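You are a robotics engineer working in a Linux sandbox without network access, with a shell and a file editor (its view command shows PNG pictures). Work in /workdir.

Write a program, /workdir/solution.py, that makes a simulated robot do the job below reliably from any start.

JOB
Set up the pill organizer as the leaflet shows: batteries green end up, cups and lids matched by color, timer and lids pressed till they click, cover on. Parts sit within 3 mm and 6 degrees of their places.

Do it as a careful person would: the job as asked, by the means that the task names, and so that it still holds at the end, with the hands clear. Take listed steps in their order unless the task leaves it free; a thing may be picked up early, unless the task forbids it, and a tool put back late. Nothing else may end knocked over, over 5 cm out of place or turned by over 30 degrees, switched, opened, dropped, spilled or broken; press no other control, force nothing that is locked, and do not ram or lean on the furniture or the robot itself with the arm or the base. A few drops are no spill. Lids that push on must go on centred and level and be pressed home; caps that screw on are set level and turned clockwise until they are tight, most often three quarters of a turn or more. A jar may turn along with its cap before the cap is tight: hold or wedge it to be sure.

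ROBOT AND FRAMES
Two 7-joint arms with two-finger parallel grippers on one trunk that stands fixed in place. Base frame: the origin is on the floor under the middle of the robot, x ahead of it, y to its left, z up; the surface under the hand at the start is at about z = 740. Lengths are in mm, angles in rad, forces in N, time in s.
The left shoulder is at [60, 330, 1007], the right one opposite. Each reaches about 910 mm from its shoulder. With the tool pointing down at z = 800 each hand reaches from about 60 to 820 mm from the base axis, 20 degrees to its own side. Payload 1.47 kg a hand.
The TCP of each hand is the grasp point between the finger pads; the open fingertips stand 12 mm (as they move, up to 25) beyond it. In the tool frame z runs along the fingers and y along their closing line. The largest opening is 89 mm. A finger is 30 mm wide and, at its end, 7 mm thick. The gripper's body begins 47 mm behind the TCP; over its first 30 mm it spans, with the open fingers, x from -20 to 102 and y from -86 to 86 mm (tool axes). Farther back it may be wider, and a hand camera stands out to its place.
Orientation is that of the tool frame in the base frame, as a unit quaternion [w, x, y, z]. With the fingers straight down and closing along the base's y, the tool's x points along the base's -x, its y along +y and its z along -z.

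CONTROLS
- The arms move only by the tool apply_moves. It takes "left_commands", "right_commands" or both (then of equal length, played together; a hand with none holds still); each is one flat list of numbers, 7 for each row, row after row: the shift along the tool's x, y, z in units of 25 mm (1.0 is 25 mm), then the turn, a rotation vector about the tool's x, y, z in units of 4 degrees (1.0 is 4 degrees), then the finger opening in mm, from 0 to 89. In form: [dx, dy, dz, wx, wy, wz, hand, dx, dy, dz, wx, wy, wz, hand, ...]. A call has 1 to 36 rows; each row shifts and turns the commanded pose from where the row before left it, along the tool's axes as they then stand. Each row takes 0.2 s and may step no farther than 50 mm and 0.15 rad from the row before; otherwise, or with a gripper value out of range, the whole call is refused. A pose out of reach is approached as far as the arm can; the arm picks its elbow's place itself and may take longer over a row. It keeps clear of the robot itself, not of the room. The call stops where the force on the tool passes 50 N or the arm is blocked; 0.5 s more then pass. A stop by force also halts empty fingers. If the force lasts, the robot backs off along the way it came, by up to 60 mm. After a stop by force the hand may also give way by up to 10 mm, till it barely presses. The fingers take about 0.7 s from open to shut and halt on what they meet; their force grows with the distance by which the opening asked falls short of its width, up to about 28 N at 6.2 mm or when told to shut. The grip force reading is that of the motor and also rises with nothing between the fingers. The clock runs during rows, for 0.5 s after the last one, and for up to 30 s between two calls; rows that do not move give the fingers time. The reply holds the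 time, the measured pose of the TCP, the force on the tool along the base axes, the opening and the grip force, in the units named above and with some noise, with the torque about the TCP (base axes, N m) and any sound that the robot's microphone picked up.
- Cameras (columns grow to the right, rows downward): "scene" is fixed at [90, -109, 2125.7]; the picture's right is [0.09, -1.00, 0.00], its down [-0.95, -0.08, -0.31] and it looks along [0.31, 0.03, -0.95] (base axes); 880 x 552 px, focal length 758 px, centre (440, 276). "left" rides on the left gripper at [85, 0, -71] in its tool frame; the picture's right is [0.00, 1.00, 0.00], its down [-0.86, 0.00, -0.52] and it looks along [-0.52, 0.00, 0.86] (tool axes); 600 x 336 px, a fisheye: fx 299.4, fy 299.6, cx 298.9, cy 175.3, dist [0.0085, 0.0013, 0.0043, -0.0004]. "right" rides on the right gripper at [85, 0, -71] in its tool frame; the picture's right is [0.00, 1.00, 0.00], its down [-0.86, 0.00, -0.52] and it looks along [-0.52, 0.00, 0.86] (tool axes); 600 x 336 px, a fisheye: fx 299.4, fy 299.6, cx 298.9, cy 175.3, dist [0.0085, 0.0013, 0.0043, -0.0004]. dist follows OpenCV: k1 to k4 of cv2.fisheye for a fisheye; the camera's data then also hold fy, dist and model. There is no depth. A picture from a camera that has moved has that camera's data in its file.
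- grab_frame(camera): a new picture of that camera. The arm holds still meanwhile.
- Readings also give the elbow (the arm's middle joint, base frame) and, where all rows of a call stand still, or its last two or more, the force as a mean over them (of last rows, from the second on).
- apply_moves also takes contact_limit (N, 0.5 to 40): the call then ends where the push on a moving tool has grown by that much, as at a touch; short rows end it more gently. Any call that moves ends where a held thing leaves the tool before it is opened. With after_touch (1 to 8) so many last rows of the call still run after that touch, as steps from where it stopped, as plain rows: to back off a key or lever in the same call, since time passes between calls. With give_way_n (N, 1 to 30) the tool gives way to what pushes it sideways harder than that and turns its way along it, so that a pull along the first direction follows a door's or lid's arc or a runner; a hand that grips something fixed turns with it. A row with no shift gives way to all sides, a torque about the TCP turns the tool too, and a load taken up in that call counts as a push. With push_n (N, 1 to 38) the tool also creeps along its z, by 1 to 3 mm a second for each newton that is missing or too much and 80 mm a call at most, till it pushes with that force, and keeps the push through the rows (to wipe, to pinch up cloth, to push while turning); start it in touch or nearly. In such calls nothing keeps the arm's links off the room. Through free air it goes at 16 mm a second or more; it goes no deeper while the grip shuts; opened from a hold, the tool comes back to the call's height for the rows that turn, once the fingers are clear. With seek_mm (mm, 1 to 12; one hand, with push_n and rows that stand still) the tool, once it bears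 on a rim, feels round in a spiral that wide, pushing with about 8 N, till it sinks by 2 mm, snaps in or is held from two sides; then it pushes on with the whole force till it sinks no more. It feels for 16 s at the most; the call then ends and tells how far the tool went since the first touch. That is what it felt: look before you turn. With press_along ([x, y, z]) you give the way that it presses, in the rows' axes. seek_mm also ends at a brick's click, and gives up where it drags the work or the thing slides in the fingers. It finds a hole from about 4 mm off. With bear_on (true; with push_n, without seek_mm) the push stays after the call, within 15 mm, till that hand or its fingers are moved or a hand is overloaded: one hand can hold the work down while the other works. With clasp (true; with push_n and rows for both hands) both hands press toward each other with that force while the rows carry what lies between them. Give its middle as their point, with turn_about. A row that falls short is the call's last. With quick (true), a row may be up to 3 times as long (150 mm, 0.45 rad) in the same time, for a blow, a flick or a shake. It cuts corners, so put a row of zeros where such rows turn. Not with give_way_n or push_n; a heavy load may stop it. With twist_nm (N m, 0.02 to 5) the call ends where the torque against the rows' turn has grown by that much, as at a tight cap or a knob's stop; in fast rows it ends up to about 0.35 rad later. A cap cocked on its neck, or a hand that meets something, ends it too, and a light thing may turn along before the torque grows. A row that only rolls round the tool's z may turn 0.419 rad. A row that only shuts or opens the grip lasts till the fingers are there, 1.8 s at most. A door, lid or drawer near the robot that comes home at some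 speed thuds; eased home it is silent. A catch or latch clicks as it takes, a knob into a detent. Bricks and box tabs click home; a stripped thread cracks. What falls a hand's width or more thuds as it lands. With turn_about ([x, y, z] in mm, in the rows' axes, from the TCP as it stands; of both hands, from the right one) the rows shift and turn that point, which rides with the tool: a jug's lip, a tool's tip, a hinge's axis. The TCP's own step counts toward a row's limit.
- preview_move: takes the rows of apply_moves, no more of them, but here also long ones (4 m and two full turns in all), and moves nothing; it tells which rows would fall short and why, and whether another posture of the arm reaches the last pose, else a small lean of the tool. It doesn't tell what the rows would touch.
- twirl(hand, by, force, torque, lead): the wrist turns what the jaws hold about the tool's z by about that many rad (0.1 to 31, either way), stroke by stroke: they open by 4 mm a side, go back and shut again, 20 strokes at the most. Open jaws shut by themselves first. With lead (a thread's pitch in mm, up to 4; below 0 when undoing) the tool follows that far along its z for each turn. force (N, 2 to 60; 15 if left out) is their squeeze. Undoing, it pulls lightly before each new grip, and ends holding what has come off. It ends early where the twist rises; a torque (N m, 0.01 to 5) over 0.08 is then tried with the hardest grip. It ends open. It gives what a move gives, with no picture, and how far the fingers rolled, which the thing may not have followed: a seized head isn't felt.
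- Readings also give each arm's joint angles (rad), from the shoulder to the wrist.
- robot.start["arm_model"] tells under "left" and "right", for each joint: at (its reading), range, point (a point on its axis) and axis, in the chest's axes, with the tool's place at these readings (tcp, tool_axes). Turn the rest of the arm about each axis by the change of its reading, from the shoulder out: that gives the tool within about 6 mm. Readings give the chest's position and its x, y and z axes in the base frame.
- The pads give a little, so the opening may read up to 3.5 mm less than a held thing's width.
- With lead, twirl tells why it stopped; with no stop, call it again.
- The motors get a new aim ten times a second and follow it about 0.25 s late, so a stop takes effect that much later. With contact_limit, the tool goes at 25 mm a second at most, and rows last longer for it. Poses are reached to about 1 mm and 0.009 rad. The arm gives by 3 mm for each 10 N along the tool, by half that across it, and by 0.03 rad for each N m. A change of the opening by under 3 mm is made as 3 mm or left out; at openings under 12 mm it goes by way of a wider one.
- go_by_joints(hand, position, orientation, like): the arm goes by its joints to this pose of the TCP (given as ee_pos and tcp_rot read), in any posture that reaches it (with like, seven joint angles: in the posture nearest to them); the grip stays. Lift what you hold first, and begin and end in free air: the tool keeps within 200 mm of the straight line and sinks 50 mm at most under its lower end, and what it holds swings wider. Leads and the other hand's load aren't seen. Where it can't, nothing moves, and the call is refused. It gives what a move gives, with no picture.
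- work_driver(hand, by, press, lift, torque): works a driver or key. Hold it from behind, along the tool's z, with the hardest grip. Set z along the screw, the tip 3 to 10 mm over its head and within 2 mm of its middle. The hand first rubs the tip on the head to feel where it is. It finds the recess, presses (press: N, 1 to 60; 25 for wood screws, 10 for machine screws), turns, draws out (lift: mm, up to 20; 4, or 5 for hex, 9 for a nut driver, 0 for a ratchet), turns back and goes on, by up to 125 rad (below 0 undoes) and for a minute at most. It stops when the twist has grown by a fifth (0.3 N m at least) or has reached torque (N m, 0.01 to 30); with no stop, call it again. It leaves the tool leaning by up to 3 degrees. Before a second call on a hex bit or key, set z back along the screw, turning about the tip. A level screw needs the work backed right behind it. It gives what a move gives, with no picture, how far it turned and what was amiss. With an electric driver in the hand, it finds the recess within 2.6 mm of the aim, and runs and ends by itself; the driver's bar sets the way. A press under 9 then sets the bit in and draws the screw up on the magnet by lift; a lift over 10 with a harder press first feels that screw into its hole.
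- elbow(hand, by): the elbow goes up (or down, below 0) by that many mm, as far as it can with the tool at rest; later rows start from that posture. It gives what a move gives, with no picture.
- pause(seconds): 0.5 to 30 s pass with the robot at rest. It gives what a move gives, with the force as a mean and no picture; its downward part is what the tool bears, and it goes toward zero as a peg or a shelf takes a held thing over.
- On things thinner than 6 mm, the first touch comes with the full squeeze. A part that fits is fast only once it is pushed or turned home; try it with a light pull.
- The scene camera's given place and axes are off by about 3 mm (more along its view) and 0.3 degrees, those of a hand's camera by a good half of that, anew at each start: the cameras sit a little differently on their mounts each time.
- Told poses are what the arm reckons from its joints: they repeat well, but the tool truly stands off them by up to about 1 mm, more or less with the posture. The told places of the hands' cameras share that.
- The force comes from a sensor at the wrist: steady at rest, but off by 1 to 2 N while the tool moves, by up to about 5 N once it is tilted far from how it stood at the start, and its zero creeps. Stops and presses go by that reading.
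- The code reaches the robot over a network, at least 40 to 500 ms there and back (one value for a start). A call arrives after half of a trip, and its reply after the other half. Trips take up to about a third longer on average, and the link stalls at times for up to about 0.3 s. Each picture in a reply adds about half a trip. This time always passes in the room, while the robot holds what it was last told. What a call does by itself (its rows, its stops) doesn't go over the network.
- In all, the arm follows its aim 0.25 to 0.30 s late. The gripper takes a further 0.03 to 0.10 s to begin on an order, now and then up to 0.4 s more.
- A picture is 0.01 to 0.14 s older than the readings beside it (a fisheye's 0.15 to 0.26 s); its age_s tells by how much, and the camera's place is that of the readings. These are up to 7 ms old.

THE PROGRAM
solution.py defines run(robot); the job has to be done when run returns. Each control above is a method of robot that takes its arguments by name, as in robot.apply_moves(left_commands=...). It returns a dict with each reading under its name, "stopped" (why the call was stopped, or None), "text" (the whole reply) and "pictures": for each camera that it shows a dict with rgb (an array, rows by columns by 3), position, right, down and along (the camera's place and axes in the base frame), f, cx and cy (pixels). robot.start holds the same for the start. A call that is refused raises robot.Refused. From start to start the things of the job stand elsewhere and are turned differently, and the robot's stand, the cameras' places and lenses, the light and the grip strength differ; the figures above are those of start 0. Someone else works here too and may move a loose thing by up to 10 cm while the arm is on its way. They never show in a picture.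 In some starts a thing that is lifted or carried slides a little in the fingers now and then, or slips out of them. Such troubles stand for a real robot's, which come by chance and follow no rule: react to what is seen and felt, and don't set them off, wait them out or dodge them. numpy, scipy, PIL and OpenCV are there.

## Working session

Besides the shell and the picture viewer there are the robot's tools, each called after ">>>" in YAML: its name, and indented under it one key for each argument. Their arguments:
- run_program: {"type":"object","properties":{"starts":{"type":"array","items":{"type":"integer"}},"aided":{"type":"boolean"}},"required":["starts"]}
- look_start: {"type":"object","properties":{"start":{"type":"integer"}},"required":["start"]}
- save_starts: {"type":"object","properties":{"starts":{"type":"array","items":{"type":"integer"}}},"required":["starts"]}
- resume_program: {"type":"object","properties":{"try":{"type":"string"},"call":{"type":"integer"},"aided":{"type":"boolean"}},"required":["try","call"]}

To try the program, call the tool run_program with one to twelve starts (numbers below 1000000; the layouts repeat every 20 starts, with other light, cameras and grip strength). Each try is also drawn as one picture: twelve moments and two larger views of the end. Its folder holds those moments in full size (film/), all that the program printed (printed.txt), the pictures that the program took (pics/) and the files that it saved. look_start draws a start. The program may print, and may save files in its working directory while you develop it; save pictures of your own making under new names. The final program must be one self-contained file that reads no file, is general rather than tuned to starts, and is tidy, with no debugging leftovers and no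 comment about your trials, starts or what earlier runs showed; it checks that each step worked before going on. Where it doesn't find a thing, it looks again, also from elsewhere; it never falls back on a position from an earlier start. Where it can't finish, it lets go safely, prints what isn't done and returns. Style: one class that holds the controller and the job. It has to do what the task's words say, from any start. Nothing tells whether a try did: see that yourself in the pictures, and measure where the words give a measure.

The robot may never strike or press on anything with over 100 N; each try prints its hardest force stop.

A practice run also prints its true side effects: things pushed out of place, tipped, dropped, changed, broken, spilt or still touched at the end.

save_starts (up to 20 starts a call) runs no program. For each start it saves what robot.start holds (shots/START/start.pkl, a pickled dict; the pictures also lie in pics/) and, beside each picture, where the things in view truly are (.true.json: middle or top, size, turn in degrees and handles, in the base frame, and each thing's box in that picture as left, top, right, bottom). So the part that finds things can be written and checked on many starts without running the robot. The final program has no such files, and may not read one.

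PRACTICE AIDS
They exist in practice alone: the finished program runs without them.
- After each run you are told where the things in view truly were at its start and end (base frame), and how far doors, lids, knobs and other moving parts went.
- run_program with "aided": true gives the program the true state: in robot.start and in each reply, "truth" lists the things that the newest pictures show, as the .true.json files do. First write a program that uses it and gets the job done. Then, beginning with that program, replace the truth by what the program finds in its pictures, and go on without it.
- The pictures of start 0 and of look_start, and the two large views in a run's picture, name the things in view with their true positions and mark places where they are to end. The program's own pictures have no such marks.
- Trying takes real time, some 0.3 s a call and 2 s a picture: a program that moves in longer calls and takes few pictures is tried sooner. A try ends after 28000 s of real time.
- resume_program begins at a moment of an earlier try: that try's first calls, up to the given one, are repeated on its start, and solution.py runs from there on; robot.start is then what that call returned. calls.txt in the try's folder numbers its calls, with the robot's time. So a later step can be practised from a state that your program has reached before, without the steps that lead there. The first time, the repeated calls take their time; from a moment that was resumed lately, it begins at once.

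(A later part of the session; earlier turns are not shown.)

```bash
cd /workdir && cat src/e_job.py
```

```text
# ---------------------------------------------------------------------------------- the job

STEPS = ([("battery", 0), ("battery", 1), ("timer", 0)] + [("cup", day) for day in range(len(DAYS))]
         + [("lid", day) for day in range(len(DAYS))] + [("cover", 0)])
# How far above its seat a part first meets the rim that it has to pass.
ENTRY = {"battery": 30.0, "timer": 29.0, "cup": 7.0, "lid": 6.0, "cover": 58.0}
OVERVIEWS = {"left": ((400, 230, 1000, 0, 0.1), (500, 30, 1000, 0, 0.5), (540, 300, 1000, 0, 0.5),
                      (630, 170, 1000, 0, 0.7)),
             "right": ((400, -330, 1000, 0, 0.1), (500, -200, 1000, 0, 0.5), (540, -430, 1000, 0, 0.5),
                       (630, -310, 1000, 0, 0.7))}
HOMES = {"left": np.array([420.0, 230, 1000, 0, 0]), "right": np.array([420.0, -330, 1000, 0, 0])}
PARKS = {"left": np.array([360.0, 500, 980, 0.4, 0]), "right": np.array([340.0, -420, 980, 0, 0])}
ATTEMPTS = 6
SHUT, NARROW = 0.0, 3.0


def name_of(kind, index):
    return f"{DAYS[index][0]} {kind}" if kind in ("cup", "lid") else kind


class OrganizerJob:
    """Drives the two arms and assembles the organizer. A step that goes wrong raises RuntimeError."""

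    def __init__(self, robot):
        self.robot, self.state = robot, robot.start
        self.aims, self.openings, self.mounts, self.corrections, self.shoulders = {}, {}, {}, {}, {}
        self.poses = dict(HOMES)
        for hand in HANDS:
            chest = np.array(self.state["chest axes"], float)
            self.shoulders[hand] = self.state["chest position"] + self.state["arm_model"][hand]["point"][0] @ chest
            self.openings[hand] = min(self.read(hand, "gripper_width"), 89.0)
            self.corrections[hand] = np.zeros(6)
            self.sync(hand)
            (place, axes), picture = self.aims[hand], self.state["pictures"][hand]
            self.mounts[hand] = SimpleNamespace(p=(picture["position"] - place) @ axes, R=axes.T @ camera_axes(picture))
        self.held, self.clicked = dict.fromkeys(HANDS), False
        self.base, self.seated, self.loose = None, [], []
        self.barriers, self.clutter = [], np.zeros((0, 4))

    # ------------------------------------------------------------------ controller

    def read(self, hand, name):
        return self.state[f"{hand}_{name}"]

    def bearing(self, hand, places):
        offset = places[..., :2] - self.shoulders[hand][:2]
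        return np.arctan2(offset[..., 1], offset[..., 0])

    def sync(self, hand):
        """Takes the measured pose as the one that the next rows start from."""
        w, x, y, z = self.read(hand, "tcp_rot")
        place, axes = np.array(self.read(hand, "ee_pos"), float), Rotation.from_quat([x, y, z, w]).as_matrix()
        yaw = np.unwrap([self.poses[hand][3], np.arctan2(axes[0, 1], -axes[1, 1])])[1]
        self.aims[hand] = place, axes
        self.poses[hand] = np.array([*place, yaw, np.arctan2(axes[2, 0], -axes[2, 2])])

    def send(self, hand, steps, **options):
        """Plays rows (shift in mm, turn in rad) and tells whether they were stopped."""
        rows = [[*step[:3] / 25, *step[3:] / np.radians(4), self.openings[hand]] for step in np.array(steps, float)]
        self.state = self.robot.apply_moves(**{f"{hand}_commands": np.ravel(rows).tolist()}, **options)
        self.clicked |= any("heard" in line and ("snap" in line or "click" in line)
                            for line in self.state["text"].splitlines())
        if self.state["stopped"] or "push_n" in options:
            self.sync(hand)
        return bool(self.state["stopped"])

    def follow(self, hand, poses, **options):
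        """Moves through poses and tells whether something stopped the hand."""
        for chunk in np.array_split(poses, -(-len(poses) // 36)):
            steps = []
            for pose in chunk:
                (place, axes), next_axes = self.aims[hand], axes_of(pose)
                steps.append([*(pose[:3] - place) @ axes, *Rotation.from_matrix(axes.T @ next_axes).as_rotvec()])
                self.aims[hand], self.poses[hand] = (pose[:3], next_axes), pose
            if self.send(hand, steps, **options):
                return True
        return False

    def move(self, hand, *goals, step=30.0):
        """Moves through free air and lets the hand come to rest at the last of these poses."""
        for _ in range(2):
            batches = [[]]
            for start, end in zip([self.poses[hand], *goals], goals):
                leg = list(between(start, end, step))
                batches += [batches.pop() + leg] if len(batches[-1]) + len(leg) <= 34 or not batches[-1] else [leg]
            batches[-1] += [goals[-1]] * 2
            if any(self.follow(hand, batch) for batch in batches):
                raise RuntimeError(f"the {hand} hand was stopped: {self.state['stopped']}")
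            self.sync(hand)
            if np.linalg.norm((self.poses[hand] - goals[-1]) * [1, 1, 1, 80, 80]) < 4:
                return
            goals = goals[-1:]
        raise RuntimeError(f"the {hand} hand fell short of its aim")

    def lower(self, hand, goal, step, force=4.0):
        """Goes straight to a pose till something is touched; tells how far above the pose it ended."""
        count = max(int(np.ceil(np.linalg.norm((goal - self.poses[hand])[:3]) / step)), 1)
        self.follow(hand, np.linspace(self.poses[hand], goal, count + 1)[1:], contact_limit=force)
        return self.read(hand, "ee_pos")[2] - goal[2]

    def feel_for_hole(self, hand):
        self.send(hand, np.zeros((2, 6)), push_n=9, seek_mm=4, press_along=(-UP @ self.aims[hand][1]).tolist())

    def set_fingers(self, hand, opening):
        self.openings[hand] = min(opening, 89.0)
        self.send(hand, np.zeros((1, 6)))

    def look(self, hand):
        picture = self.robot.grab_frame(camera=hand)["pictures"][hand]
        return make_view(picture, self.read(hand, "ee_pos"), self.read(hand, "gripper_width"), self.mounts[hand],
                         self.corrections[hand])

    def straighten_arm(self, hand):
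        """From its home pose, puts the arm in the posture with its elbow up."""
        home = HOMES[hand]
        x, y, z, w = Rotation.from_matrix(axes_of(home)).as_quat().tolist()
        turn = float(np.sign(self.robot.start["arm_model"][hand]["axis"][0][2]) * self.bearing(hand, home))
        self.state = self.robot.go_by_joints(hand=hand, position=home[:3].tolist(), orientation=[w, x, y, z],
                                             like=[turn, -0.2, 0.0, 2.1, 0.0, 1.2, turn])
        self.poses[hand] = home
        self.sync(hand)

    def raise_elbow(self, hand):
        """Swings the elbow back to the top, from where the shoulder does not wind up."""
        _, pitch, roll = self.read(hand, "joint angles")[:3]
        if abs(np.sin(pitch) * np.sin(roll)) > 0.15:
            self.state = self.robot.elbow(hand=hand, by=200)
            self.sync(hand)

    # ------------------------------------------------------------------ planning

    def strain(self, hand, poses):
        """How awkward poses are for an arm: infinite where they are out of its reach."""
        fingers = axes_of(poses)[..., 2]
        wrist = poses[..., :3] - 247 * fingers - self.shoulders[hand]
        along = (wrist * fingers).sum(-1)
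        stretch = np.hypot(along, np.linalg.norm(wrist - along[..., None] * fingers, axis=-1) - 76)
        twist = np.abs(poses[..., 3] - self.bearing(hand, poses))
        cost = (np.maximum(stretch - 600, 0) / 15) ** 2 + (twist / 1.7) ** 4 + 0.2 * twist
        return np.where((stretch > 640) | (twist > 2.55), np.inf, cost)

    def columns(self, *without):
        """The things on the table, but for some loose parts and seated steps."""
        base = make_base(self.base.p, self.base.R, [step for step in self.seated if step not in without])
        loose = [part for part in self.loose if not any(part is other for other in without)]
        return np.vstack([self.clutter] + [columns_of(body) for body in [base, *loose]])

    def outer_points(self, hand):
        points = hand_points(max(self.openings[hand], self.read(hand, "gripper_width")))
        return points if self.held[hand] is None else np.vstack([points, load_points(self.held[hand])])

    def travel(self, hand, goal, lowest=CRUISE):
        """Goes up, across and down to a pose, by the lowest and straightest way that is clear."""
        start, points, columns = self.poses[hand], self.outer_points(hand), self.columns()
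        best = (np.inf, None)
        for detour, lift, pull in sorted((lift / 60 + pull / 80, lift, pull) for pull in (0, 70, 140)
                                         for lift in (0, 10, 20, 30, 45, 60, 80, 120)):
            if detour >= best[0]:
                break
            level = max(min(start[2], CRUISE), min(goal[2], CRUISE), lowest) + lift
            corners = [shifted(pose, UP * max(level - pose[2], 0)) for pose in (start, goal)]
            if pull:
                corners.insert(1, shifted((corners[0] + corners[1]) / 2, [-pull, 0, 0]))
            path = np.vstack([between(a, b, 8) for a, b in zip(corners, corners[1:])])
            cost = detour + crowding(clearance(path, points, columns, self.barriers).min(), 12)
            if cost < best[0] and np.isfinite(self.strain(hand, path[len(path) // 5:])).all():
                best = (cost, corners)
        if best[1] is None:
            raise RuntimeError(f"the {hand} hand has no clear way")
        self.move(hand, *best[1], goal)

    def stance(self, hand, held, middle, tilt, opening, columns):
        """The cost and the pose of the best way for a hand to hold a part at a place with this tilt."""
        poses = holding_at(held, middle, self.bearing(hand, middle) + YAWS, tilt)
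        cost = np.maximum(self.strain(hand, poses), self.strain(hand, shifted(poses, UP * (CRUISE - poses[0, 2]))))
        within = np.isfinite(cost)
        if within.any():
            cost[within] += crowding(clearance(poses[within], hand_points(opening), columns, self.barriers))
        return cost.min(), poses[cost.argmin()]

    def seat_of(self, step, base):
        return base.p + base.R @ seat_offset(*step) + UP * (15 if step == ("battery", 1) else 0)

    def seat_stance(self, hand, held, step, tilt):
        beneath = [("battery", 0), ("battery", 1)] if step[0] == "timer" else [("cup", step[1])] * (step[0] == "lid")
        return self.stance(hand, held, self.seat_of(step, self.base), tilt, 2 * KINDS[held.kind].grip + 7,
                           self.columns(*beneath))

    def plan_grasp(self, part, step):
        """The hand and the pose to take a part with, such that it can also set it in its place."""
        best, columns = (np.inf, None, None), self.columns(part)
        for tilt, hand in itertools.product(sorted(TILTS, key=abs), HANDS):
            held, cost = grip_on(part, tilt), (tilt / 0.35) ** 2 + 0.3 * ((hand == "left") != (part.p[1] > self.base.p[1]))
            if cost < best[0]:
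                at_pick, pose = self.stance(hand, held, part.p, tilt, 2 * KINDS[part.kind].grip + 16, columns)
                cost += at_pick
            if cost < best[0]:
                cost += self.seat_stance(hand, held, step, tilt)[0]
            if cost < best[0]:
                best = (cost, hand, pose)
        if best[1] is None:
            raise RuntimeError("no hand can get at it")
        return best[1:]

    # ------------------------------------------------------------------ looking round

    def park(self, hand):
        if np.linalg.norm(self.poses[hand][:3] - PARKS[hand][:3]) > 10:
            self.travel(hand, PARKS[hand])
            self.raise_elbow(hand)

    def call_on(self, hand):
        """Sends the other hand out of the way, and straightens this arm if its elbow has wandered."""
        self.park(HANDS[hand == "left"])
        if abs(self.read(hand, "joint angles")[2]) > 0.9:
            self.travel(hand, HOMES[hand])
            self.straighten_arm(hand)
        self.raise_elbow(hand)

    def overview(self, hand, attempt):
        """Pictures of a hand's side of the table; each attempt takes them from other places."""
        aside = 45 * min(attempt, 1) * np.array([np.cos(2.4 * attempt) - 0.5, np.sin(2.4 * attempt), 0])
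        self.openings[hand] = NARROW
        views = []
        for pose in OVERVIEWS[hand]:
            self.move(hand, shifted(np.array(pose, float), aside * [1, 0.6, 0]))
            views.append(self.look(hand))
        self.move(hand, PARKS[hand])
        self.raise_elbow(hand)
        return views

    def calibrate(self, hand):
        """Finds how the camera truly sits on the hand from pictures of the base at three yaws."""
        bearing = self.bearing(hand, self.base.p)
        distance = min(np.linalg.norm((self.base.p - self.shoulders[hand])[:2]) - 20, 640)
        place = self.shoulders[hand][:2] + distance * np.array([np.cos(bearing), np.sin(bearing)])
        views = []
        for yaw, tilt, z in ((-1.6, 0, CRUISE), (0, 0.5, CRUISE + 60), (1.6, 0, CRUISE)):
            self.travel(hand, np.array([*place, z, bearing + yaw, tilt]))
            views.append(self.look(hand))
        base = fit(views, self.base, (5, 5, 0, 0, 0, 0.05, 2, 2, 2, 0.008, 0.008, 0.008), reaches=(10, 6, 3, 2.5))
        self.park(hand)
        if base.score > 0.6:
            self.corrections[hand] = base.correction
        return views

    def prepare(self):
        """Sorts the arms, finds the base, the leaflet and the wall, calibrates, and finds the parts."""
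        for hand in HANDS:
            self.openings[hand] = NARROW
            self.move(hand, np.array([*HOMES[hand][:3], *self.poses[hand][3:]]))
            self.straighten_arm(hand)
        for attempt in range(ATTEMPTS):
            views = {hand: self.overview(hand, attempt) for hand in HANDS[::-1]}
            both = views["left"] + views["right"]
            self.base = find_base(both, self.seated)
            if self.base.score > 0.4:
                break
        else:
            raise RuntimeError("the base is not to be seen")
        self.barriers = [find_leaflet(both, self.base), find_wall(both, self.base)]
        self.clutter = np.array([[*self.base.p[:2], 900.0, TABLE + KINDS["cover"].height]])
        for hand in HANDS[::-1]:
            views[hand] += self.calibrate(hand)
        self.take_stock([remounted(view, self.corrections[hand]) for hand in HANDS for view in views[hand]])

    def survey(self, attempt):
        views = []
        for hand in HANDS:
            self.call_on(hand)
            self.travel(hand, HOMES[hand])
            views += self.overview(hand, attempt)
        self.take_stock(views)

    def take_stock(self, views):
        """Notes where the base, the parts that are still needed and other things stand."""
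        base = find_base(views, self.seated)
        if base.score < 0.45:
            raise RuntimeError("the base is not to be seen")
        parts = find_parts(views, self.barriers, base)
        self.base, self.loose = base, []
        for kind in KINDS:
            alike = [part for part in parts if part.kind == kind]
            missing = [index for name, index in STEPS if name == kind and (name, index) not in self.seated]
            self.loose += match_days(views, alike, missing) if kind in ("cup", "lid") else alike[:len(missing)]
        self.clutter = find_clutter(views, [base, *self.loose])

    # ------------------------------------------------------------------ picking and placing

    def pick(self, hand, part, pose):
        """Takes a part off the table, looking again from just above it and from round it."""
        kind, held = KINDS[part.kind], grip_on(part, pose[4])
        freedom = (5, 5, 0, 0, 0, 0.2 * (part.kind == "timer"))
        self.openings[hand] = 2 * kind.grip + 16
        self.travel(hand, shifted(pose, UP * HOVER))
        views = [self.look(hand)]
        seen = fit(views, part, freedom, [self.base], (12, 6, 3))
        if seen.score < 0.45 or apart(seen, part) > 7:
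            raise RuntimeError("it is not where it was")
        part.p = seen.p
        pose = holding_at(held, seen.p, *pose[3:])
        self.move(hand, shifted(pose, UP * (HOVER - 10)))
        if self.lower(hand, pose, 4.5) > 2.5:
            raise RuntimeError("the fingers met something on their way down")
        views.append(self.look(hand))
        seen = fit(views[1:], seen, freedom, [self.base], (12, 6, 3))
        if seen.score < 0.4 or apart(seen, part) > 4:
            raise RuntimeError("it is not between the fingers")
        seen, tool = fit(views, seen, (2, 2, 0.5, *freedom[3:]), [self.base], (4, 2.5, 2.5)), views[1].tool
        self.set_fingers(hand, SHUT)
        self.loose = [other for other in self.loose if other is not part]
        self.held[hand] = changed(seen, p=(seen.p - tool.p) @ tool.R * [1, 0, 1], R=tool.R.T @ seen.R, source=part.p)
        self.check_grip(hand)
        self.move(hand, shifted(pose, UP * 15), step=6)
        self.gauge(hand, self.look(hand))

    def check_grip(self, hand):
        if abs(self.read(hand, "gripper_width") + 1 - 2 * KINDS[self.held[hand].kind].grip) > 4:
            raise RuntimeError("it is not in the grip")

    def gauge(self, hand, view, others=()):
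        """Measures how the part lies in the fingers."""
        self.check_grip(hand)
        held, tool = self.held[hand], view.tool
        part = changed(held, p=tool.p + tool.R @ held.p, R=tool.R @ held.R)
        frame = axes_of(self.poses[hand] * [1, 1, 1, 1, 0])
        part = fit([view], part, (1, 1, 0, 0, 0, 0.1 * (part.kind == "timer")), others, (6, 3, 2.5), frame)
        self.held[hand] = changed(part, p=(part.p - tool.p) @ tool.R, R=tool.R.T @ part.R)

    def sight(self, hand, step):
        """Holds the part beside its seat, measures both, and gives the pose that seats it."""
        held, tilt = self.held[hand], self.poses[hand][4]
        cost, pose = self.seat_stance(hand, held, step, tilt)
        if not np.isfinite(cost):
            raise RuntimeError("the hand cannot get at its place")
        back = axes_of(pose * [1, 1, 1, 1, 0])[:, 0] * (0 if held.kind == "cover" else -35)
        heights = shifted(pose, back) + np.arange(ENTRY[held.kind] + 12, 150, 4)[:, None] * [0, 0, 1, 0, 0]
        gaps = clearance(heights, self.outer_points(hand), self.columns(), self.barriers)
        lowest = TABLE + 32 + pose[2] - (self.seat_of(step, self.base)[2] - KINDS[held.kind].height / 2)
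        self.travel(hand, heights[np.argmax(gaps >= min(gaps.max(), 12))], lowest)
        view = self.look(hand)
        self.gauge(hand, view, [self.base])
        held = self.held[hand]
        load = changed(held, p=view.tool.p + view.tool.R @ held.p, R=view.tool.R @ held.R)
        base = fit([view], self.base, (3, 3, 1.5, 0, 0, 0.03), [load], (8, 4, 2.5, 2.5))
        if base.score < 0.5:
            raise RuntimeError("the base is not where it was")
        self.base = changed(base, p=np.array([*base.p[:2], self.base.p[2]]))
        return holding_at(held, self.seat_of(step, base), pose[3], tilt)

    def place(self, hand, step):
        """Sets the held part in its seat, presses it home if it clicks, and lets go."""
        kind = step[0]
        for _ in range(3):
            goal = self.sight(hand, step)
            self.travel(hand, shifted(goal, UP * (ENTRY[kind] + 4 - 15 * (step == ("battery", 1)))), TABLE)
            if self.seat(hand, step, goal):
                break
            self.check_grip(hand)
        else:
            raise RuntimeError("it does not go into its place")
        self.seated.append(step)
        self.base = make_base(self.base.p, self.base.R, self.seated)
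        self.let_go(hand)
        self.inspect(hand, step)

    def seat(self, hand, step, goal):
        """Lowers the held part into its seat and tells whether it got there."""
        clicks, self.clicked = step[0] in ("lid", "timer"), False
        below, near = 0 if step == ("battery", 1) else 2.5, 3.5 if clicks else 2.0
        gap = self.lower(hand, shifted(goal, -UP * below), 2.0) - below
        if gap > near:
            gap = self.lower(hand, shifted(goal, -UP * (below + 2)), 1.0, 11.0) - below - 2
        if not clicks or gap > near:
            return gap < near
        for force in (20, 30):
            self.lower(hand, shifted(self.poses[hand], -UP * (force * 0.7 + 5)), 1.5, force)
            if self.clicked:
                break
        return self.clicked

    def let_go(self, hand):
        self.set_fingers(hand, self.read(hand, "gripper_width") + 8)
        self.held[hand] = None
        self.move(hand, shifted(self.poses[hand], UP * HOVER))

    def inspect(self, hand, step):
        """Checks in a picture that the part just set down is in its place."""
        view = self.look(hand)
        base = fit([view], self.base, (2, 2, 1.5, 0, 0, 0.02), reaches=(5, 2.5))
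        part = make_part(*step, base.p + base.R @ seat_offset(*step), base.R)
        part.pieces = part.pieces[:1] if step[0] == "timer" else part.pieces
        seen = fit([view], part, (2, 2, 0), [make_base(base.p, base.R, self.seated[:-1])], (6, 3))
        return seen

    def clear_hands(self):
        """Puts down what a hand still holds and raises both hands."""
        for hand in HANDS:
            self.sync(hand)
            held = self.held[hand]
            if held is not None and self.read(hand, "gripper_width") > KINDS[held.kind].grip:
                _, pose = self.stance(hand, held, held.source, self.poses[hand][4], 2 * KINDS[held.kind].grip + 8, self.columns())
                self.travel(hand, shifted(pose, UP * 15), pose[2] + 32)
                self.lower(hand, shifted(pose, -UP * 8), 2.0)
                self.let_go(hand)
            self.held[hand] = None
            if self.poses[hand][2] < CRUISE - 5:
                self.move(hand, shifted(self.poses[hand], UP * (CRUISE - self.poses[hand][2])))

    def fit_part(self, step):
        kind, index = step
        parts = [part for part in self.loose if part.kind == kind and part.day in (None, index)]
        if not parts:
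            raise RuntimeError("it is not to be seen")
        hand, pose = self.plan_grasp(parts[0], step)
        self.call_on(hand)
        self.pick(hand, parts[0], pose)
        self.place(hand, step)

    def run(self):
        try:
            self.prepare()
            for step in STEPS:
                for attempt in range(ATTEMPTS):
                    try:
                        if attempt:
                            self.clear_hands()
                            self.survey(attempt - 1)
                        self.fit_part(step)
                        break
                    except RuntimeError as trouble:
                        print(f"{name_of(*step)}: {trouble}")
                else:
                    break
            self.clear_hands()
            for hand in HANDS:
                self.park(hand)
        except (RuntimeError, self.robot.Refused) as trouble:
            print(f"Stopped: {trouble}")
        undone = [name_of(*step) for step in STEPS if step not in self.seated]
        print(f"Not done: {', '.join(undone)}" if undone else "The organizer is set up.")


def run(robot):
    OrganizerJob(robot).run()
```

```bash
cd /workdir && cat rec.py dv.py snap.py summ.py; ls; ls runs | head -80; nproc; free -g
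```

```text
from dv import *
import re
def records(run):
    out=[]
    with open(f'runs/{run}/record.pkl','rb') as f:
        while True:
            try: out.append(pickle.load(f))
            except EOFError: return out
class Rec:
    def __init__(s,run,corr=None):
        s.r=records(run); s.start=s.r[0][2]; s.mount={h:mount_of(s.start,h) for h in HANDS}
        s.log=open(f'runs/{run}/log.txt').read(); s.corr=corr or {h:np.zeros(6) for h in HANDS}
        if corr is None:
            for h,a,b in re.findall(r'calibrate \((\w+)\).*?correction \[(.*?)\] \[(.*?)\]',s.log,re.S):
                s.corr[h]=np.r_[np.array(a.split(),float),np.radians(np.array(b.split(),float))]
        s.pics=[i for i,x in enumerate(s.r) if x[0]=='grab_frame']
    def view(s,i):
        h=s.r[i][1]['camera']; st=[x[2] for x in s.r[:i] if x[0]!='grab_frame'][-1]; pic=s.r[i][2]['pictures'][h]
        v=make_view(pic,st[h+'_ee_pos'],st[h+'_gripper_width'],s.mount[h],s.corr[h]); v.rgb=pic['rgb']; v.hand=h; v.call=i; return v
    def recal(s):
        """corrections for the new make_view"""
        num=lambda t:np.array(re.findall(r'-?\d+\.?\d*',t),float)
        for h,blk in re.findall(r'> calibrate \((\w+)\)(.*?)correction',s.log,re.S):
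            s.corr[h]=np.zeros(6); vs=[s.view(int(c)) for c in re.findall(r'#(\d+)\s+pic',blk)]
            p=num(re.search(r'fit base\[(.*?)\]',blk)[1])
            b=max((fit(vs,make_base(p,turned(UP*np.radians(y)),[]),(5,5,0,0,0,0.05,2,2,2,.008,.008,.008),reaches=(10,6,3,2.5)) for y in (173,179)),key=lambda b:b.score)
            s.corr[h]=b.correction; s.base=b
        return s
import pickle, numpy as np, cv2, json, glob, time
from sol import *
import sol
np.set_printoptions(suppress=True,linewidth=200,precision=2)
def qm(q): return Rotation.from_quat([q[1],q[2],q[3],q[0]]).as_matrix()
def mount_of(start,h):
    R=qm(start[h+'_tcp_rot']); pic=start['pictures'][h]
    return SimpleNamespace(p=(np.array(pic['position'])-start[h+'_ee_pos'])@R,R=R.T@camera_axes(pic))
def loadv(f,s,h,w,corr=np.zeros(6)):
    d=pickle.load(open(f,'rb')); v=make_view(d,mount_of(pickle.load(open(f'shots/{s}/start.pkl','rb')),h),corr,w); v.rgb=d['rgb']; return v
def draw(v,bodies,others=(),sc=2,crop=None,gamma=0.7):
    im=(255*(v.rgb[:,:,::-1]/255.)**gamma).astype(np.uint8)
    im[~v.usable]=im[~v.usable]//2+np.array([60,0,0],np.uint8)
    im=cv2.resize(im,None,fx=sc,fy=sc,interpolation=cv2.INTER_CUBIC)
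    for b in bodies:
        e=outline(v,b,[o for o in others if o is not b])
        if not len(e.points): continue
        px=project(v,b.p+e.points@b.R.T); off,st=find_edges(v,px,e,3.3)
        for u,o,s in zip(px,off,st):
            cv2.circle(im,(int(round((u[0]+.5)*sc-.5)),int(round((u[1]+.5)*sc-.5))),1 if sc>1.5 else 0,(0,255,0) if abs(o)<1.3 and s>0.045 else (255,0,255),-1)
    if crop is not None:
        c,h=crop; u=project(v,np.array(c,float))*sc; im=cv2.getRectSubPix(im,(int(2*h*sc),int(2*h*sc)),(float(u[0]),float(u[1])))
    return im
def montage(ims,cols,out='v/a.png'):
    h=max(i.shape[0] for i in ims); w=max(i.shape[1] for i in ims)
    ims=[cv2.copyMakeBorder(i,0,h-i.shape[0],0,w-i.shape[1],0) for i in ims]
    while len(ims)%cols: ims.append(ims[0]*0)
    cv2.imwrite(out,np.vstack([np.hstack(ims[i:i+cols]) for i in range(0,len(ims),cols)]))
"""snap.py RUN CALL [CALL...]: replays a run offline and saves the job's state as it stood after each call."""
import sys,pickle,importlib.util,copy,os
run=sys.argv[1]; want=sorted(map(int,sys.argv[2:]))
spec=importlib.util.spec_from_file_location('old',f'runs/{run}/solution.py'); m=importlib.util.module_from_spec(spec); spec.loader.exec_module(m)
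f=open(f'runs/{run}/record.pkl','rb'); os.makedirs('snaps',exist_ok=True)
class Done(BaseException): pass
jobs=[]; init=m.OrganizerJob.__init__
def new(self,r): jobs.append(self); init(self,r)
m.OrganizerJob.__init__=new
class Fake:
    class Refused(Exception): pass
    def __init__(s): s.start=pickle.load(f)[2]; s.n=0
    def __getattr__(s,name):
        def call(**k):
            if s.n in want:
                st={k:v for k,v in vars(jobs[0]).items() if k!='robot'}; st['start']=s.start
                pickle.dump(st,open(f'snaps/{run}_{s.n}.pkl','wb')); print('saved',s.n)
                if s.n==want[-1]: raise Done
            n,kk,o=pickle.load(f); s.n+=1
            assert n==name,(s.n,n,name)
            return o
        return call
try: getattr(m,'DEV',lambda r:m.OrganizerJob(r).run())(Fake())
except Done: pass
import re,sys,numpy as np
num=lambda s:np.array(re.findall(r'-?\d+\.?\d*',s),float)
for run in sys.argv[1:]:
    txt=open(f'runs/{run}/log.txt').read(); print('==',run)
    for blk in re.split(r'(?=^.*> fit_part)',txt,flags=re.M)[1:]:
        t,c,name=re.match(r'\s*(\S+) #(\d+).*fit_part \(\((.*?)\)\)',blk).groups(); out=['#'+c,name.replace(', ','')[:3]+name[-1]]
        m=re.search(r'< plan_grasp \((\w)\w+, \[(.*?)\]',blk)
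        if m: out+=[m[1],'t%.0f'%np.degrees(num(m[2])[4])]
        pk=blk.split('> place')[0]
        out+=['pk '+'/'.join(re.findall(r'fit (?!base)\S.*? s(\d\.\d+)/',pk.split('> gauge')[0])).replace('0.','.')]
        zs=re.findall(r'fit (?!base).*? d \[(.*?)\]',pk.split('> gauge')[0])
        if len(zs)>2: out+=['dz%.1f'%num(zs[2])[2]]
        for m in re.finditer(r'held \w+\[(.*?)\] l(\S+) s(\S+)/(\d+)',blk): out+=['h'+','.join('%.1f'%v for v in num(m[1]))+' '+m[3][1:]+'/'+m[4]]
        for m in re.finditer(r'fit base.*? s(\S+)/\d+ d \[(.*?)\]\n.*< sight \[(.*?)\]',blk): out+=['B'+','.join('%.1f'%v for v in num(m[2]))+' y%.0f'%np.degrees(num(m[3])[3])]
        for m in re.finditer(r'> seat .*?\[(.*?)\](.*?)< seat (\w+)',blk,re.S):
            g=num(m[1])
            for l in re.finditer(r"\. apply \w \d+ \{'(\w+)': ([\d.]+).*?\} \[(.*?)\].*?F \[(.*?)\] j \[.*?\](.*)",m[2]):
                out+=[('seek' if l[1]=='push_n' else 'L'+l[2].split('.')[0])+'('+','.join('%.1f'%v for v in num(l[3])-g[:3])+')'+('*' if 'heard' in l[5] else '')]
            if m[3]!='True': out+=['NOT']
        m=re.search(r'fit base.*? d \[(.*?)\]\n.*fit .* s(\S+)/(\d+) d \[(.*?)\]\n.*< inspect',blk)
        if m: out+=['I'+','.join('%.1f'%v for v in num(m[1])[:2]),m[2][1:]+'/'+m[3],'%.1f'%np.hypot(*num(m[4])[:2])]
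        m=re.search(r"!  fit_part \w+\((.*)\)",blk)
        if m: out+=['!!'+m[1][:70]]
        print(' '.join(out))
build.sh
cam.py
devlib.py
dv.py
fit.py
harness.py
hs.py
m1.py
pics
rec.py
runs
shots
show.py
slips.py
snap.py
snaps
sol.py
solution.py
src
src_v1
start0
summ.py
t1.py
t10.py
t11.py
t12.py
t13.py
t14.py
t15.py
t16.py
t17.py
t18.py
t19.py
t2.py
t3.py
t4.py
t5.py
t6.py
t7.py
t8.py
t9.py
tr.py
v
x_probe.py
x_stats.py
002_start11
003_start0
004_start0
007_start0
007_start10
007_start11
007_start14
007_start15
007_start16
007_start17
007_start2
007_start4
007_start5
007_start7
007_start8
008_start0
008_start16
008_start5
009_start0
010_start0
010_start16
010_start5
011_start1
011_start10
011_start11
011_start12
011_start13
011_start2
011_start3
011_start4
011_start6
011_start7
011_start8
011_start9
012_start2
2
               total        used        free      shared  buff/cache   available
Mem:               3           0           3           0           0           3
Swap:              0           0           0
```

View /workdir/start0/pics/000_scene.png

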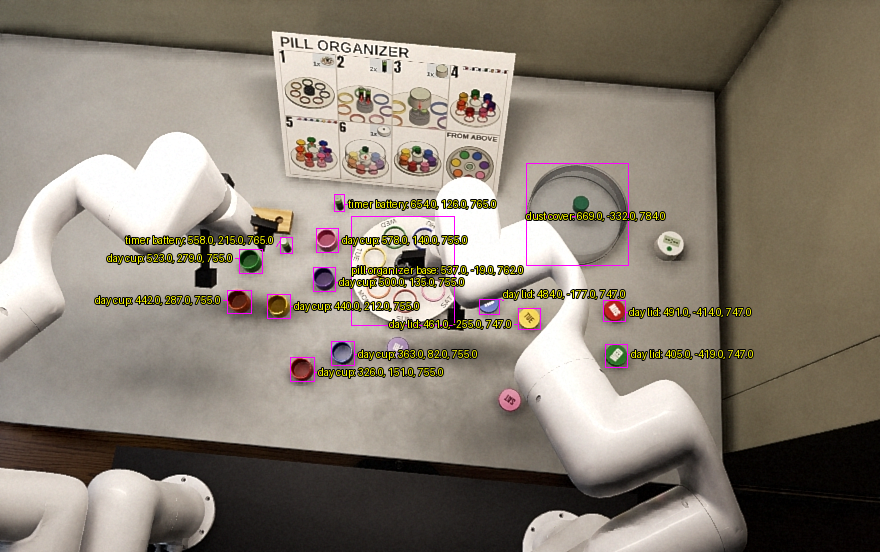

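```bash
cd /workdir && for r in 1 2 3 4 6 7 8 9 10 11 12 13; do echo "== $r: $(cat runs/011_start$r/printed.txt | tr '\n' '|' | cut -c1-520)"; done; python3 summ.py 011_start3 | cut -c1-330
```

```text
== 1: timer it does not go into its place|timer it does not go into its place|red cup the left hand was stopped: stopped in row 7 (left hand): the held thing left the|red cup it is not to be seen|blue cup it does not go into its place|blue cup the left hand was stopped: stopped in row 6 (left hand): the held thing left the|pink cup the left hand fell short of its aim|pink cup the left hand fell short of its aim|green lid it is not between the fingers|green lid it is not between the fingers|blue lid it is not between the 
== 2: timer it does not go into its place|timer it does not go into its place|red cup it does not go into its place|red cup it does not go into its place|yellow cup it does not go into its place|yellow cup it does not go into its place|green cup it is not between the fingers|green cup it does not go into its place|purple cup it does not go into its place|purple cup it does not go into its place|red lid it does not go into its place|red lid it does not go into its place|yellow lid it does not go into its place|yellow lid 
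== 3: timer it does not go into its place|timer it does not go into its place|green lid it is not between the fingers|green lid it is not between the fingers|purple lid it is not between the fingers|purple lid it is not between the fingers|undone [('timer', 0), ('lid', 3), ('lid', 5)]|sim 830 s real 1454 s pics 133|
== 4: timer it does not go into its place|timer it does not go into its place|blue lid the right hand was stopped: stopped in row 12 (right hand): the held thing left |blue lid it is not to be seen|purple lid the right hand fell short of its aim|purple lid the right hand fell short of its aim|undone [('timer', 0), ('lid', 4), ('lid', 5)]|sim 1033 s real 1682 s pics 139|
== 6: timer it does not go into its place|timer it does not go into its place|undone [('timer', 0)]|sim 795 s real 1395 s pics 119|
== 7: timer it does not go into its place|timer the right hand was stopped: stopped in row 5 (right hand): the held thing left t|red lid it is not between the fingers|green lid it is not between the fingers|green lid it is not between the fingers|pink lid the left hand was stopped: stopped in row 9 (left hand): the held thing left the|undone [('timer', 0), ('lid', 3)]|sim 929 s real 1506 s pics 144|
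== 8: timer it does not go into its place|timer it does not go into its place|red cup it does not go into its place|red cup it does not go into its place|green cup it does not go into its place|blue cup it does not go into its place|purple cup it does not go into its place|red lid it does not go into its place|red lid it does not go into its place|undone [('timer', 0), ('cup', 0), ('lid', 0)]|sim 1359 s real 2302 s pics 195|
== 9: timer it is not to be seen|timer it is not to be seen|pink cup it is not to be seen|pink cup it is not to be seen|blue lid it is not between the fingers|purple lid it is not between the fingers|purple lid it is not between the fingers|pink lid it does not go into its place|pink lid it does not go into its place|undone [('timer', 0), ('cup', 6), ('lid', 5), ('lid', 6)]|sim 961 s real 1601 s pics 142|
== 10: timer it does not go into its place|timer it does not go into its place|green cup it does not go into its place|purple lid it is not between the fingers|undone [('timer', 0)]|sim 962 s real 1646 s pics 147|
== 11: timer it does not go into its place|timer it does not go into its place|red lid the right hand was stopped: stopped in row 8 (right hand): the held thing left t|undone [('timer', 0)]|sim 910 s real 1524 s pics 130|
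== 12: blue lid the right hand was stopped: stopped in row 6 (right hand): the held thing left t|blue lid the right hand was stopped: stopped in row 11 (right hand): the held thing left |purple lid it is not between the fingers|purple lid it is not between the fingers|undone [('lid', 4), ('lid', 5)]|sim 733 s real 1283 s pics 122|
== 13: timer it does not go into its place|timer it does not go into its place|green cup it does not go into its place|blue cup it does not go into its place|blue cup it does not go into its place|purple cup it does not go into its place|purple cup it does not go into its place|green lid it is not between the fingers|green lid it is not between the fingers|blue lid it does not go into its place|blue lid it does not go into its place|purple lid it does not go into its place|purple lid it does not go into its place|undone [
== 011_start3
#38 bat0 l t0 pk .81/.73/.87 dz-0.5 h0.4,0.7,38.4 .63/43 h0.5,1.1,38.4 .55/43 B0.4,0.2,-0.1 y-44 L4(0.3,-1.4,-0.4) I-0.1,0.4 .77/39 0.4
#54 bat1 l t10 pk .68/.62/.70 dz-0.3 h-4.6,1.1,38.2 .51/35 h-4.4,1.6,38.2 .66/33 B0.1,0.2,-0.1 y-92 L4(-0.6,-0.3,-0.4) I0.1,0.2 .49/39 1.1
#70 tim0 r t5 pk .69/.81/.77 dz-0.2 h-3.1,0.6,24.8 .77/82 h-2.5,0.5,24.8 .86/51 h-3.6,0.7,24.7 .84/55 h-3.6,0.6,24.7 .87/52 B-0.4,-0.7,-0.0 y23 B-2.7,0.0,-0.1 y23 B-0.3,0.2,-0.3 y23 L4(0.5,-0.2,6.6) L11(1.8,0.5,4.0) NOT L4(0.8,-0.1,8.1) L11(0.1,0.2,6.0) NOT L4(0.6,-0.2,7.3) L11(0.8,0.3,6.0) NOT !!'it does not go into its place'
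#120 tim0 r t5 pk .70/.63/.76 dz0.6 h-1.6,0.7,23.8 .67/80 h-0.6,0.6,23.9 .82/52 h-0.1,0.5,23.9 .81/50 h0.2,0.3,24.0 .81/49 B0.5,-0.5,0.2 y23 B-0.1,0.3,-0.1 y23 B-0.2,0.0,-0.1 y23 L4(0.5,-0.3,7.2) L11(0.4,-0.4,6.5) NOT L4(0.1,-0.5,8.2) L11(0.4,-0.7,6.7) NOT L4(0.5,-0.1,7.1) L11(0.4,-0.2,5.5) NOT !!'it does not go into its place'
#148 cup0 l t0 pk .90/.74/.93 dz-0.9 h1.5,0.6,26.2 .82/37 h1.4,0.5,26.2 .67/38 B0.0,0.1,-0.5 y-47 L4(-0.2,-0.2,0.4) I-0.3,0.6 .73/29 0.4
#164 cup1 l t0 pk .90/.85/.89 dz-0.2 h0.9,0.4,25.4 .81/35 h0.9,0.5,25.4 .74/35 B-0.0,0.2,-0.7 y-32 L4(0.1,-0.4,0.6) I-0.1,0.5 .76/25 0.5
#180 cup2 l t0 pk .90/.87/.80 dz-0.4 h0.8,0.5,24.1 .81/35 h0.9,0.7,24.1 .81/35 B-0.0,0.2,-0.5 y-28 L4(0.7,-0.8,0.5) I0.1,0.2 .71/27 0.4
#195 cup3 l t5 pk .81/.74/.81 dz0.0 h-1.0,0.6,25.1 .66/36 h-0.9,0.7,25.1 .60/32 B0.2,0.0,-0.1 y-38 L4(0.2,-0.9,0.2) I-0.0,0.1 .55/25 0.2
#210 cup4 r t0 pk .90/.81/.91 dz-0.4 h-0.6,0.5,25.0 .81/35 h-0.5,0.6,25.0 .66/33 B-1.1,-0.4,0.1 y48 L4(0.4,0.5,5.7) L11(0.1,-0.4,0.0) I-0.0,-0.0 .74/27 0.6
#227 cup5 l t10 pk .80/.63/.74 dz-0.3 h-3.5,0.6,25.0 .52/36 h-3.3,0.3,25.0 .67/37 B0.8,0.4,0.2 y-46 L4(0.2,-0.5,-0.5) I0.0,0.1 .75/24 0.3
#243 cup6 l t0 pk .90/.86/.85 dz0.1 h1.6,0.4,24.1 .80/37 h1.7,0.3,24.1 .82/37 B-0.1,-0.0,-0.3 y-49 L4(0.3,-1.0,0.9) I-0.0,0.1 .76/30 0.6
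#259 lid0 r t0 pk .73/.51/.69 dz-0.5 h-0.6,0.5,24.2 .75/32 h-1.2,0.5,24.2 .80/32 B-0.5,-0.4,-0.3 y28 L4(0.5,-0.1,0.7) L20(0.3,-0.1,-0.5)* I0.1,0.2 .81/35 1.5
#276 lid1 r t0 pk .87/.76/.92 dz-0.4 h-0.7,0.6,24.0 .80/32 h-0.7,0.8,24.0 .79/31 B0.5,0.1,-0.2 y31 L4(0.9,-0.1,1.2) L20(0.8,-0.1,-0.4)* I-0.2,0.0 .81/35 1.0
#292 lid2 r t0 pk .88/.78/.87 dz-0.5 h-0.7,0.7,23.2 .77/31 h-0.6,0.7,23.2 .78/29 B-0.4,0.1,-0.2 y49 L4(0.9,-0.1,1.2) L20(1.6,-0.5,-0.1)* I0.2,-0.5 .81/35 0.8
#308 lid3 r t5 pk .70/.33 !!'it is not between the fingers'
#336 lid3 r t5 pk .69/.34 !!'it is not between the fingers'
#342 lid4 r t0 pk .85/.48/.65 dz-0.3 h-0.2,0.5,23.7 .72/31 h-0.5,0.0,23.7 .76/30 B0.1,-0.4,-1.1 y48 L4(0.6,0.3,2.6) L20(0.7,0.6,1.2)* I0.1,-0.1 .80/37 0.8
#358 lid5 r t0 pk .84/.21 !!'it is not between the fingers'
#386 lid5 r t0 pk .86/.19 !!'it is not between the fingers'
#392 lid6 r t0 pk .87/.79/.89 dz-0.1 h-1.6,0.6,23.6 .80/33 h-1.7,0.5,23.6 .76/33 B-0.0,-0.4,-1.0 y-30 L4(-0.1,-0.7,1.7) L20(-0.0,-1.2,0.3)* I0.2,-0.0 .79/34 0.5
#408 cov0 r t0 pk .64/.61/.65 dz-0.8 h-0.8,0.4,55.8 .66/24 h-0.7,0.6,55.8 .68/23 B0.0,0.0,-0.7 y23 L4(0.5,0.3,0.1) I0.3,-0.4 .53/47 1.3
```

```bash
cd /workdir && ls runs/011_start3 runs/012_start2; grep -n "" runs/011_start3/log.txt | sed -n 150,215p | cut -c1-220; cat x_probe.py
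```

```text
runs/011_start3:
calls.txt
film
film.png
log.txt
pics
printed.txt
record.pkl
solution.py

runs/012_start2:
calls.txt
film
film.png
log.txt
pics
printed.txt
record.pkl
solution.py
150: 167.5 #69     . apply l 5  [546.6, -108.9, 887.7] w 22.1 F [0.4, -0.1, 0.0] j [ 0.4  0.7  0.4  1.4 -0.2  1.  -0.8] 
151: 167.5 #69    > inspect (left, (battery, 1))
152: 167.5 #70     pic 24 left
153: 167.5 #70     fit base[ 544.07 -120.65  754.27] l0.0 s0.94/864 d [0.05 0.22 0.27]
154: 167.5 #70     fit battery1[ 545.05 -109.61  779.52] l0.0 s0.49/39 d [0.2  1.08 0.  ]
155: 167.5 #70    < inspect battery1[ 545.05 -109.61  779.52] l0.0 s0.49/39
156: 167.5 #70  > fit_part ((timer, 0))
157: 167.5 #70   > plan_grasp (timer[ 681.46 -599.3   757.5 ] l0.0 s0.69/534, (timer, 0))
158: 167.5 #70   < plan_grasp (right, [ 681.23 -599.2   781.88   -0.41    0.09])
159: 174.2 #71   . apply l 29  [360.8, 500.2, 981.2] w 22.1 F [0.5, -0.3, -0.1] j [-0.4 -0.4 -0.1  2.4 -0.1  1.2 -0.1] 
160: 174.2 #71   > pick (right, timer[ 681.46 -599.3   757.5 ] l0.0 s0.69/534, [ 681.23 -599.2   781.88   -0.41    0.09])
161: 178.8 #72    . apply r 20  [681.2, -598.9, 837.1] w 63.9 F [-0.1, 0.0, 0.2] j [-0.3  0.8 -0.1  1.3  0.1  1.  -0. ] 
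162: 178.8 #73    pic 25 right
163: 178.8 #73    fit timer[ 682.24 -600.66  757.5 ] l0.0 s0.69/121 d [ 0.78 -1.36  0.  ]
164: 180.6 #74    . apply r 5  [681.9, -601.0, 826.5] w 63.9 F [0.4, 0.2, 0.2] j [-0.4  0.8 -0.1  1.3  0.1  1.  -0. ] 
165: 180.6 #74    > lower (right, [ 682.01 -600.56  781.88   -0.41    0.09], 4.50)
166: 183.2 #75     . apply r 10 {'contact_limit': 4.0} [682.4, -600.7, 782.5] w 63.9 F [0.0, 0.1, 0.4] j [-0.4  0.9 -0.1  1.3  0.1  0.9 -0. ] 
167: 183.2 #75    < lower 0.62
168: 183.2 #76    pic 26 right
169: 183.2 #76    fit timer[ 682.39 -600.71  757.5 ] l0.0 s0.81/114 d [ 0.15 -0.05  0.  ]
170: 183.2 #76    fit timer[ 682.18 -600.61  757.32] l0.0 s0.77/235 d [-0.22  0.1  -0.18]
171: 185.1 #77    . apply r 1  [682.3, -600.7, 782.6] w 48.3 F [0.1, 0.1, 0.2] j [-0.4  0.9 -0.1  1.3  0.1  0.9 -0. ] 
172: 186.7 #78    . apply r 5  [682.2, -600.3, 797.1] w 48.3 F [0.2, 0.1, -0.1] j [-0.4  0.8 -0.1  1.3  0.1  0.9 -0. ] 
173: 186.7 #79    pic 27 right
174: 186.7 #79    > gauge (right, view)
175: 186.7 #79     fit timer[ 682.03 -600.04  772.04] l0.0 s0.77/82 d [-0.24 -0.59  0.  ]
176: 186.7 #79    held timer[-3.06  0.63 24.79] l5.3 s0.77/82
177: 186.7 #79   > place (right, (timer, 0))
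178: 186.7 #79    > sight (right, (timer, 0))
179: 192.7 #80     . apply r 26  [510.8, -135.3, 860.3] w 48.3 F [0.2, 0.3, 0.0] j [ 0.1  0.2  0.3  2.2 -0.1  0.7  0. ] 
180: 192.7 #81     pic 28 right
181: 192.7 #81     > gauge (right, view, (base[ 544.02 -120.88  754.  ] l0.0))
182: 192.7 #81      fit timer[ 511.26 -134.78  835.1 ] l0.1 s0.86/51 d [0.45 0.3  0.  ]
183: 192.7 #81     held timer[-2.53  0.53 24.84] l5.3 s0.86/51
184: 192.7 #81     fit base[ 543.59 -121.56  753.97] l0.0 s0.95/774 d [-0.43 -0.69 -0.03]
185: 192.7 #81    < sight [ 543.6  -120.97  818.44    0.41    0.09]
186: 195.3 #82    . apply r 9  [543.7, -120.4, 851.8] w 48.3 F [0.0, -0.1, 0.3] j [ 0.2  0.3  0.3  2.1 -0.1  0.7  0.1] 
187: 195.3 #82    > seat (right, (timer, 0), [ 543.6  -120.97  818.44    0.41    0.09])
188: 195.3 #82     > lower (right, [ 543.6  -120.97  815.94    0.41    0.09], 2.00)
189: 199.2 #83      . apply r 18 {'contact_limit': 4.0} [544.1, -121.2, 825.0] w 48.3 F [0.9, -0.2, 1.0] j [ 0.2  0.3  0.2  2.1 -0.1  0.6  0.1] ['stopped in row 16 (right hand): the force on the tool changed by as mu']
190: 199.2 #83     < lower 9.06
191: 199.2 #83     > lower (right, [ 543.6  -120.97  813.94    0.41    0.09], 1.00, 11.00)
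192: 202.3 #84      . apply r 12 {'contact_limit': 11.0} [545.4, -120.5, 822.4] w 48.3 F [3.1, -0.1, 0.2] j [ 0.2  0.3  0.2  2.1 -0.1  0.6  0.1] ['stopped in row 12 (right hand): the force on the tool changed by as mu']
193: 202.3 #84     < lower 8.46
194: 202.3 #84    < seat False
195: 202.3 #84    > sight (right, (timer, 0))
196: 204.7 #85     . apply r 9  [510.3, -135.5, 860.3] w 48.3 F [0.1, 0.3, 0.0] j [ 0.1  0.2  0.3  2.2 -0.1  0.7  0. ] 
197: 204.7 #86     pic 29 right
198: 204.7 #86     > gauge (right, view, (base[ 543.59 -121.56  754.  ] l0.0 s0.95/774))
199: 204.7 #86      fit timer[ 510.1  -135.47  835.04] l0.1 s0.84/55 d [-0.93 -0.53  0.  ]
200: 204.7 #86     held timer[-3.59  0.65 24.74] l5.3 s0.84/55
201: 204.7 #86     fit base[ 540.88 -121.54  753.85] l0.0 s0.94/763 d [-2.7   0.03 -0.15]
202: 204.7 #86    < sight [ 541.55 -120.54  818.32    0.41    0.1 ]
203: 207.3 #87    . apply r 9  [541.3, -120.6, 851.6] w 48.3 F [0.2, 0.1, 0.2] j [ 0.2  0.3  0.3  2.1 -0.1  0.7  0.1] 
204: 207.3 #87    > seat (right, (timer, 0), [ 541.55 -120.54  818.32    0.41    0.1 ])
205: 207.3 #87     > lower (right, [ 541.55 -120.54  815.82    0.41    0.1 ], 2.00)
206: 210.8 #88      . apply r 18 {'contact_limit': 4.0} [542.3, -120.6, 826.4] w 48.3 F [1.1, -0.2, 0.1] j [ 0.2  0.3  0.2  2.1 -0.1  0.6  0.1] ['stopped in row 15 (right hand): the force on the tool changed by as mu']
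207: 210.8 #88     < lower 10.58
208: 210.8 #88     > lower (right, [ 541.55 -120.54  813.82    0.41    0.1 ], 1.00, 11.00)
209: 213.6 #89      . apply r 13 {'contact_limit': 11.0} [541.6, -120.3, 824.3] w 48.3 F [0.7, -0.2, 2.3] j [ 0.2  0.3  0.2  2.1 -0.1  0.6  0.1] ['stopped in row 11 (right hand): the force on the tool changed by as mu']
210: 213.6 #89     < lower 10.48
211: 213.6 #89    < seat False
212: 213.6 #89    > sight (right, (timer, 0))
213: 216.0 #90     . apply r 9  [508.8, -135.0, 858.9] w 48.3 F [0.2, 0.1, 0.0] j [ 0.1  0.2  0.3  2.2 -0.1  0.7  0. ] 
214: 216.0 #91     pic 30 right
215: 216.0 #91     > gauge (right, view, (base[ 540.88 -121.54  754.  ] l0.0 s0.94/763))
def DEV(robot):
    job = restore(robot, '011_start2_161'); h = 'left'
    goal = np.array([499.02, -83.15, 793.86, job.poses[h][3], 0.0])
    fr = axes_of(goal * [1, 1, 1, 1, 0]); out = []
    def still():
        job.send(h, np.zeros((3, 6))); job.sync(h)
        return np.array(job.read(h, 'ee_pos')), np.array(job.read(h, 'mean force')), np.array(job.read(h, 'ft_torque'))
    for dx, dy in [(0, 0), (1, 0), (-1, 0), (0, 1), (0, -1), (1, 1), (1, -1), (-1, 1), (-1, -1), (2, 0), (0, 2), (0, -2), (-2, 0)]:
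        g = shifted(goal, fr @ [dx, dy, 0])
        job.move(h, shifted(g, UP * 9))
        p0, f0, t0 = still(); job.look(h)
        gap = job.lower(h, shifted(g, UP * 2), 1.5) + 2
        p1 = np.array(job.read(h, 'ee_pos')); s = ''
        if gap > 4:
            job.send(h, [[*(-UP * 2.5) @ job.aims[h][1], 0, 0, 0]])
            p2, f, t = still(); f = f - f0; t = (t - t0) * 1000; rz = -40
            r = np.array([(rz * f[0] - t[1]) / f[2], (t[0] + rz * f[1]) / f[2], 0])
            s = 'pressed %s F %s r %s' % ((p2 - goal[:3]) @ fr, f @ fr, (r @ fr)[:2])
        print((dx, dy), 'above', ((p0 - goal[:3]) @ fr)[:2], 'end', (p1 - goal[:3]) @ fr, s)
        job.move(h, shifted(job.poses[h], UP * (goal[2] + 9 - job.poses[h][2])))
```

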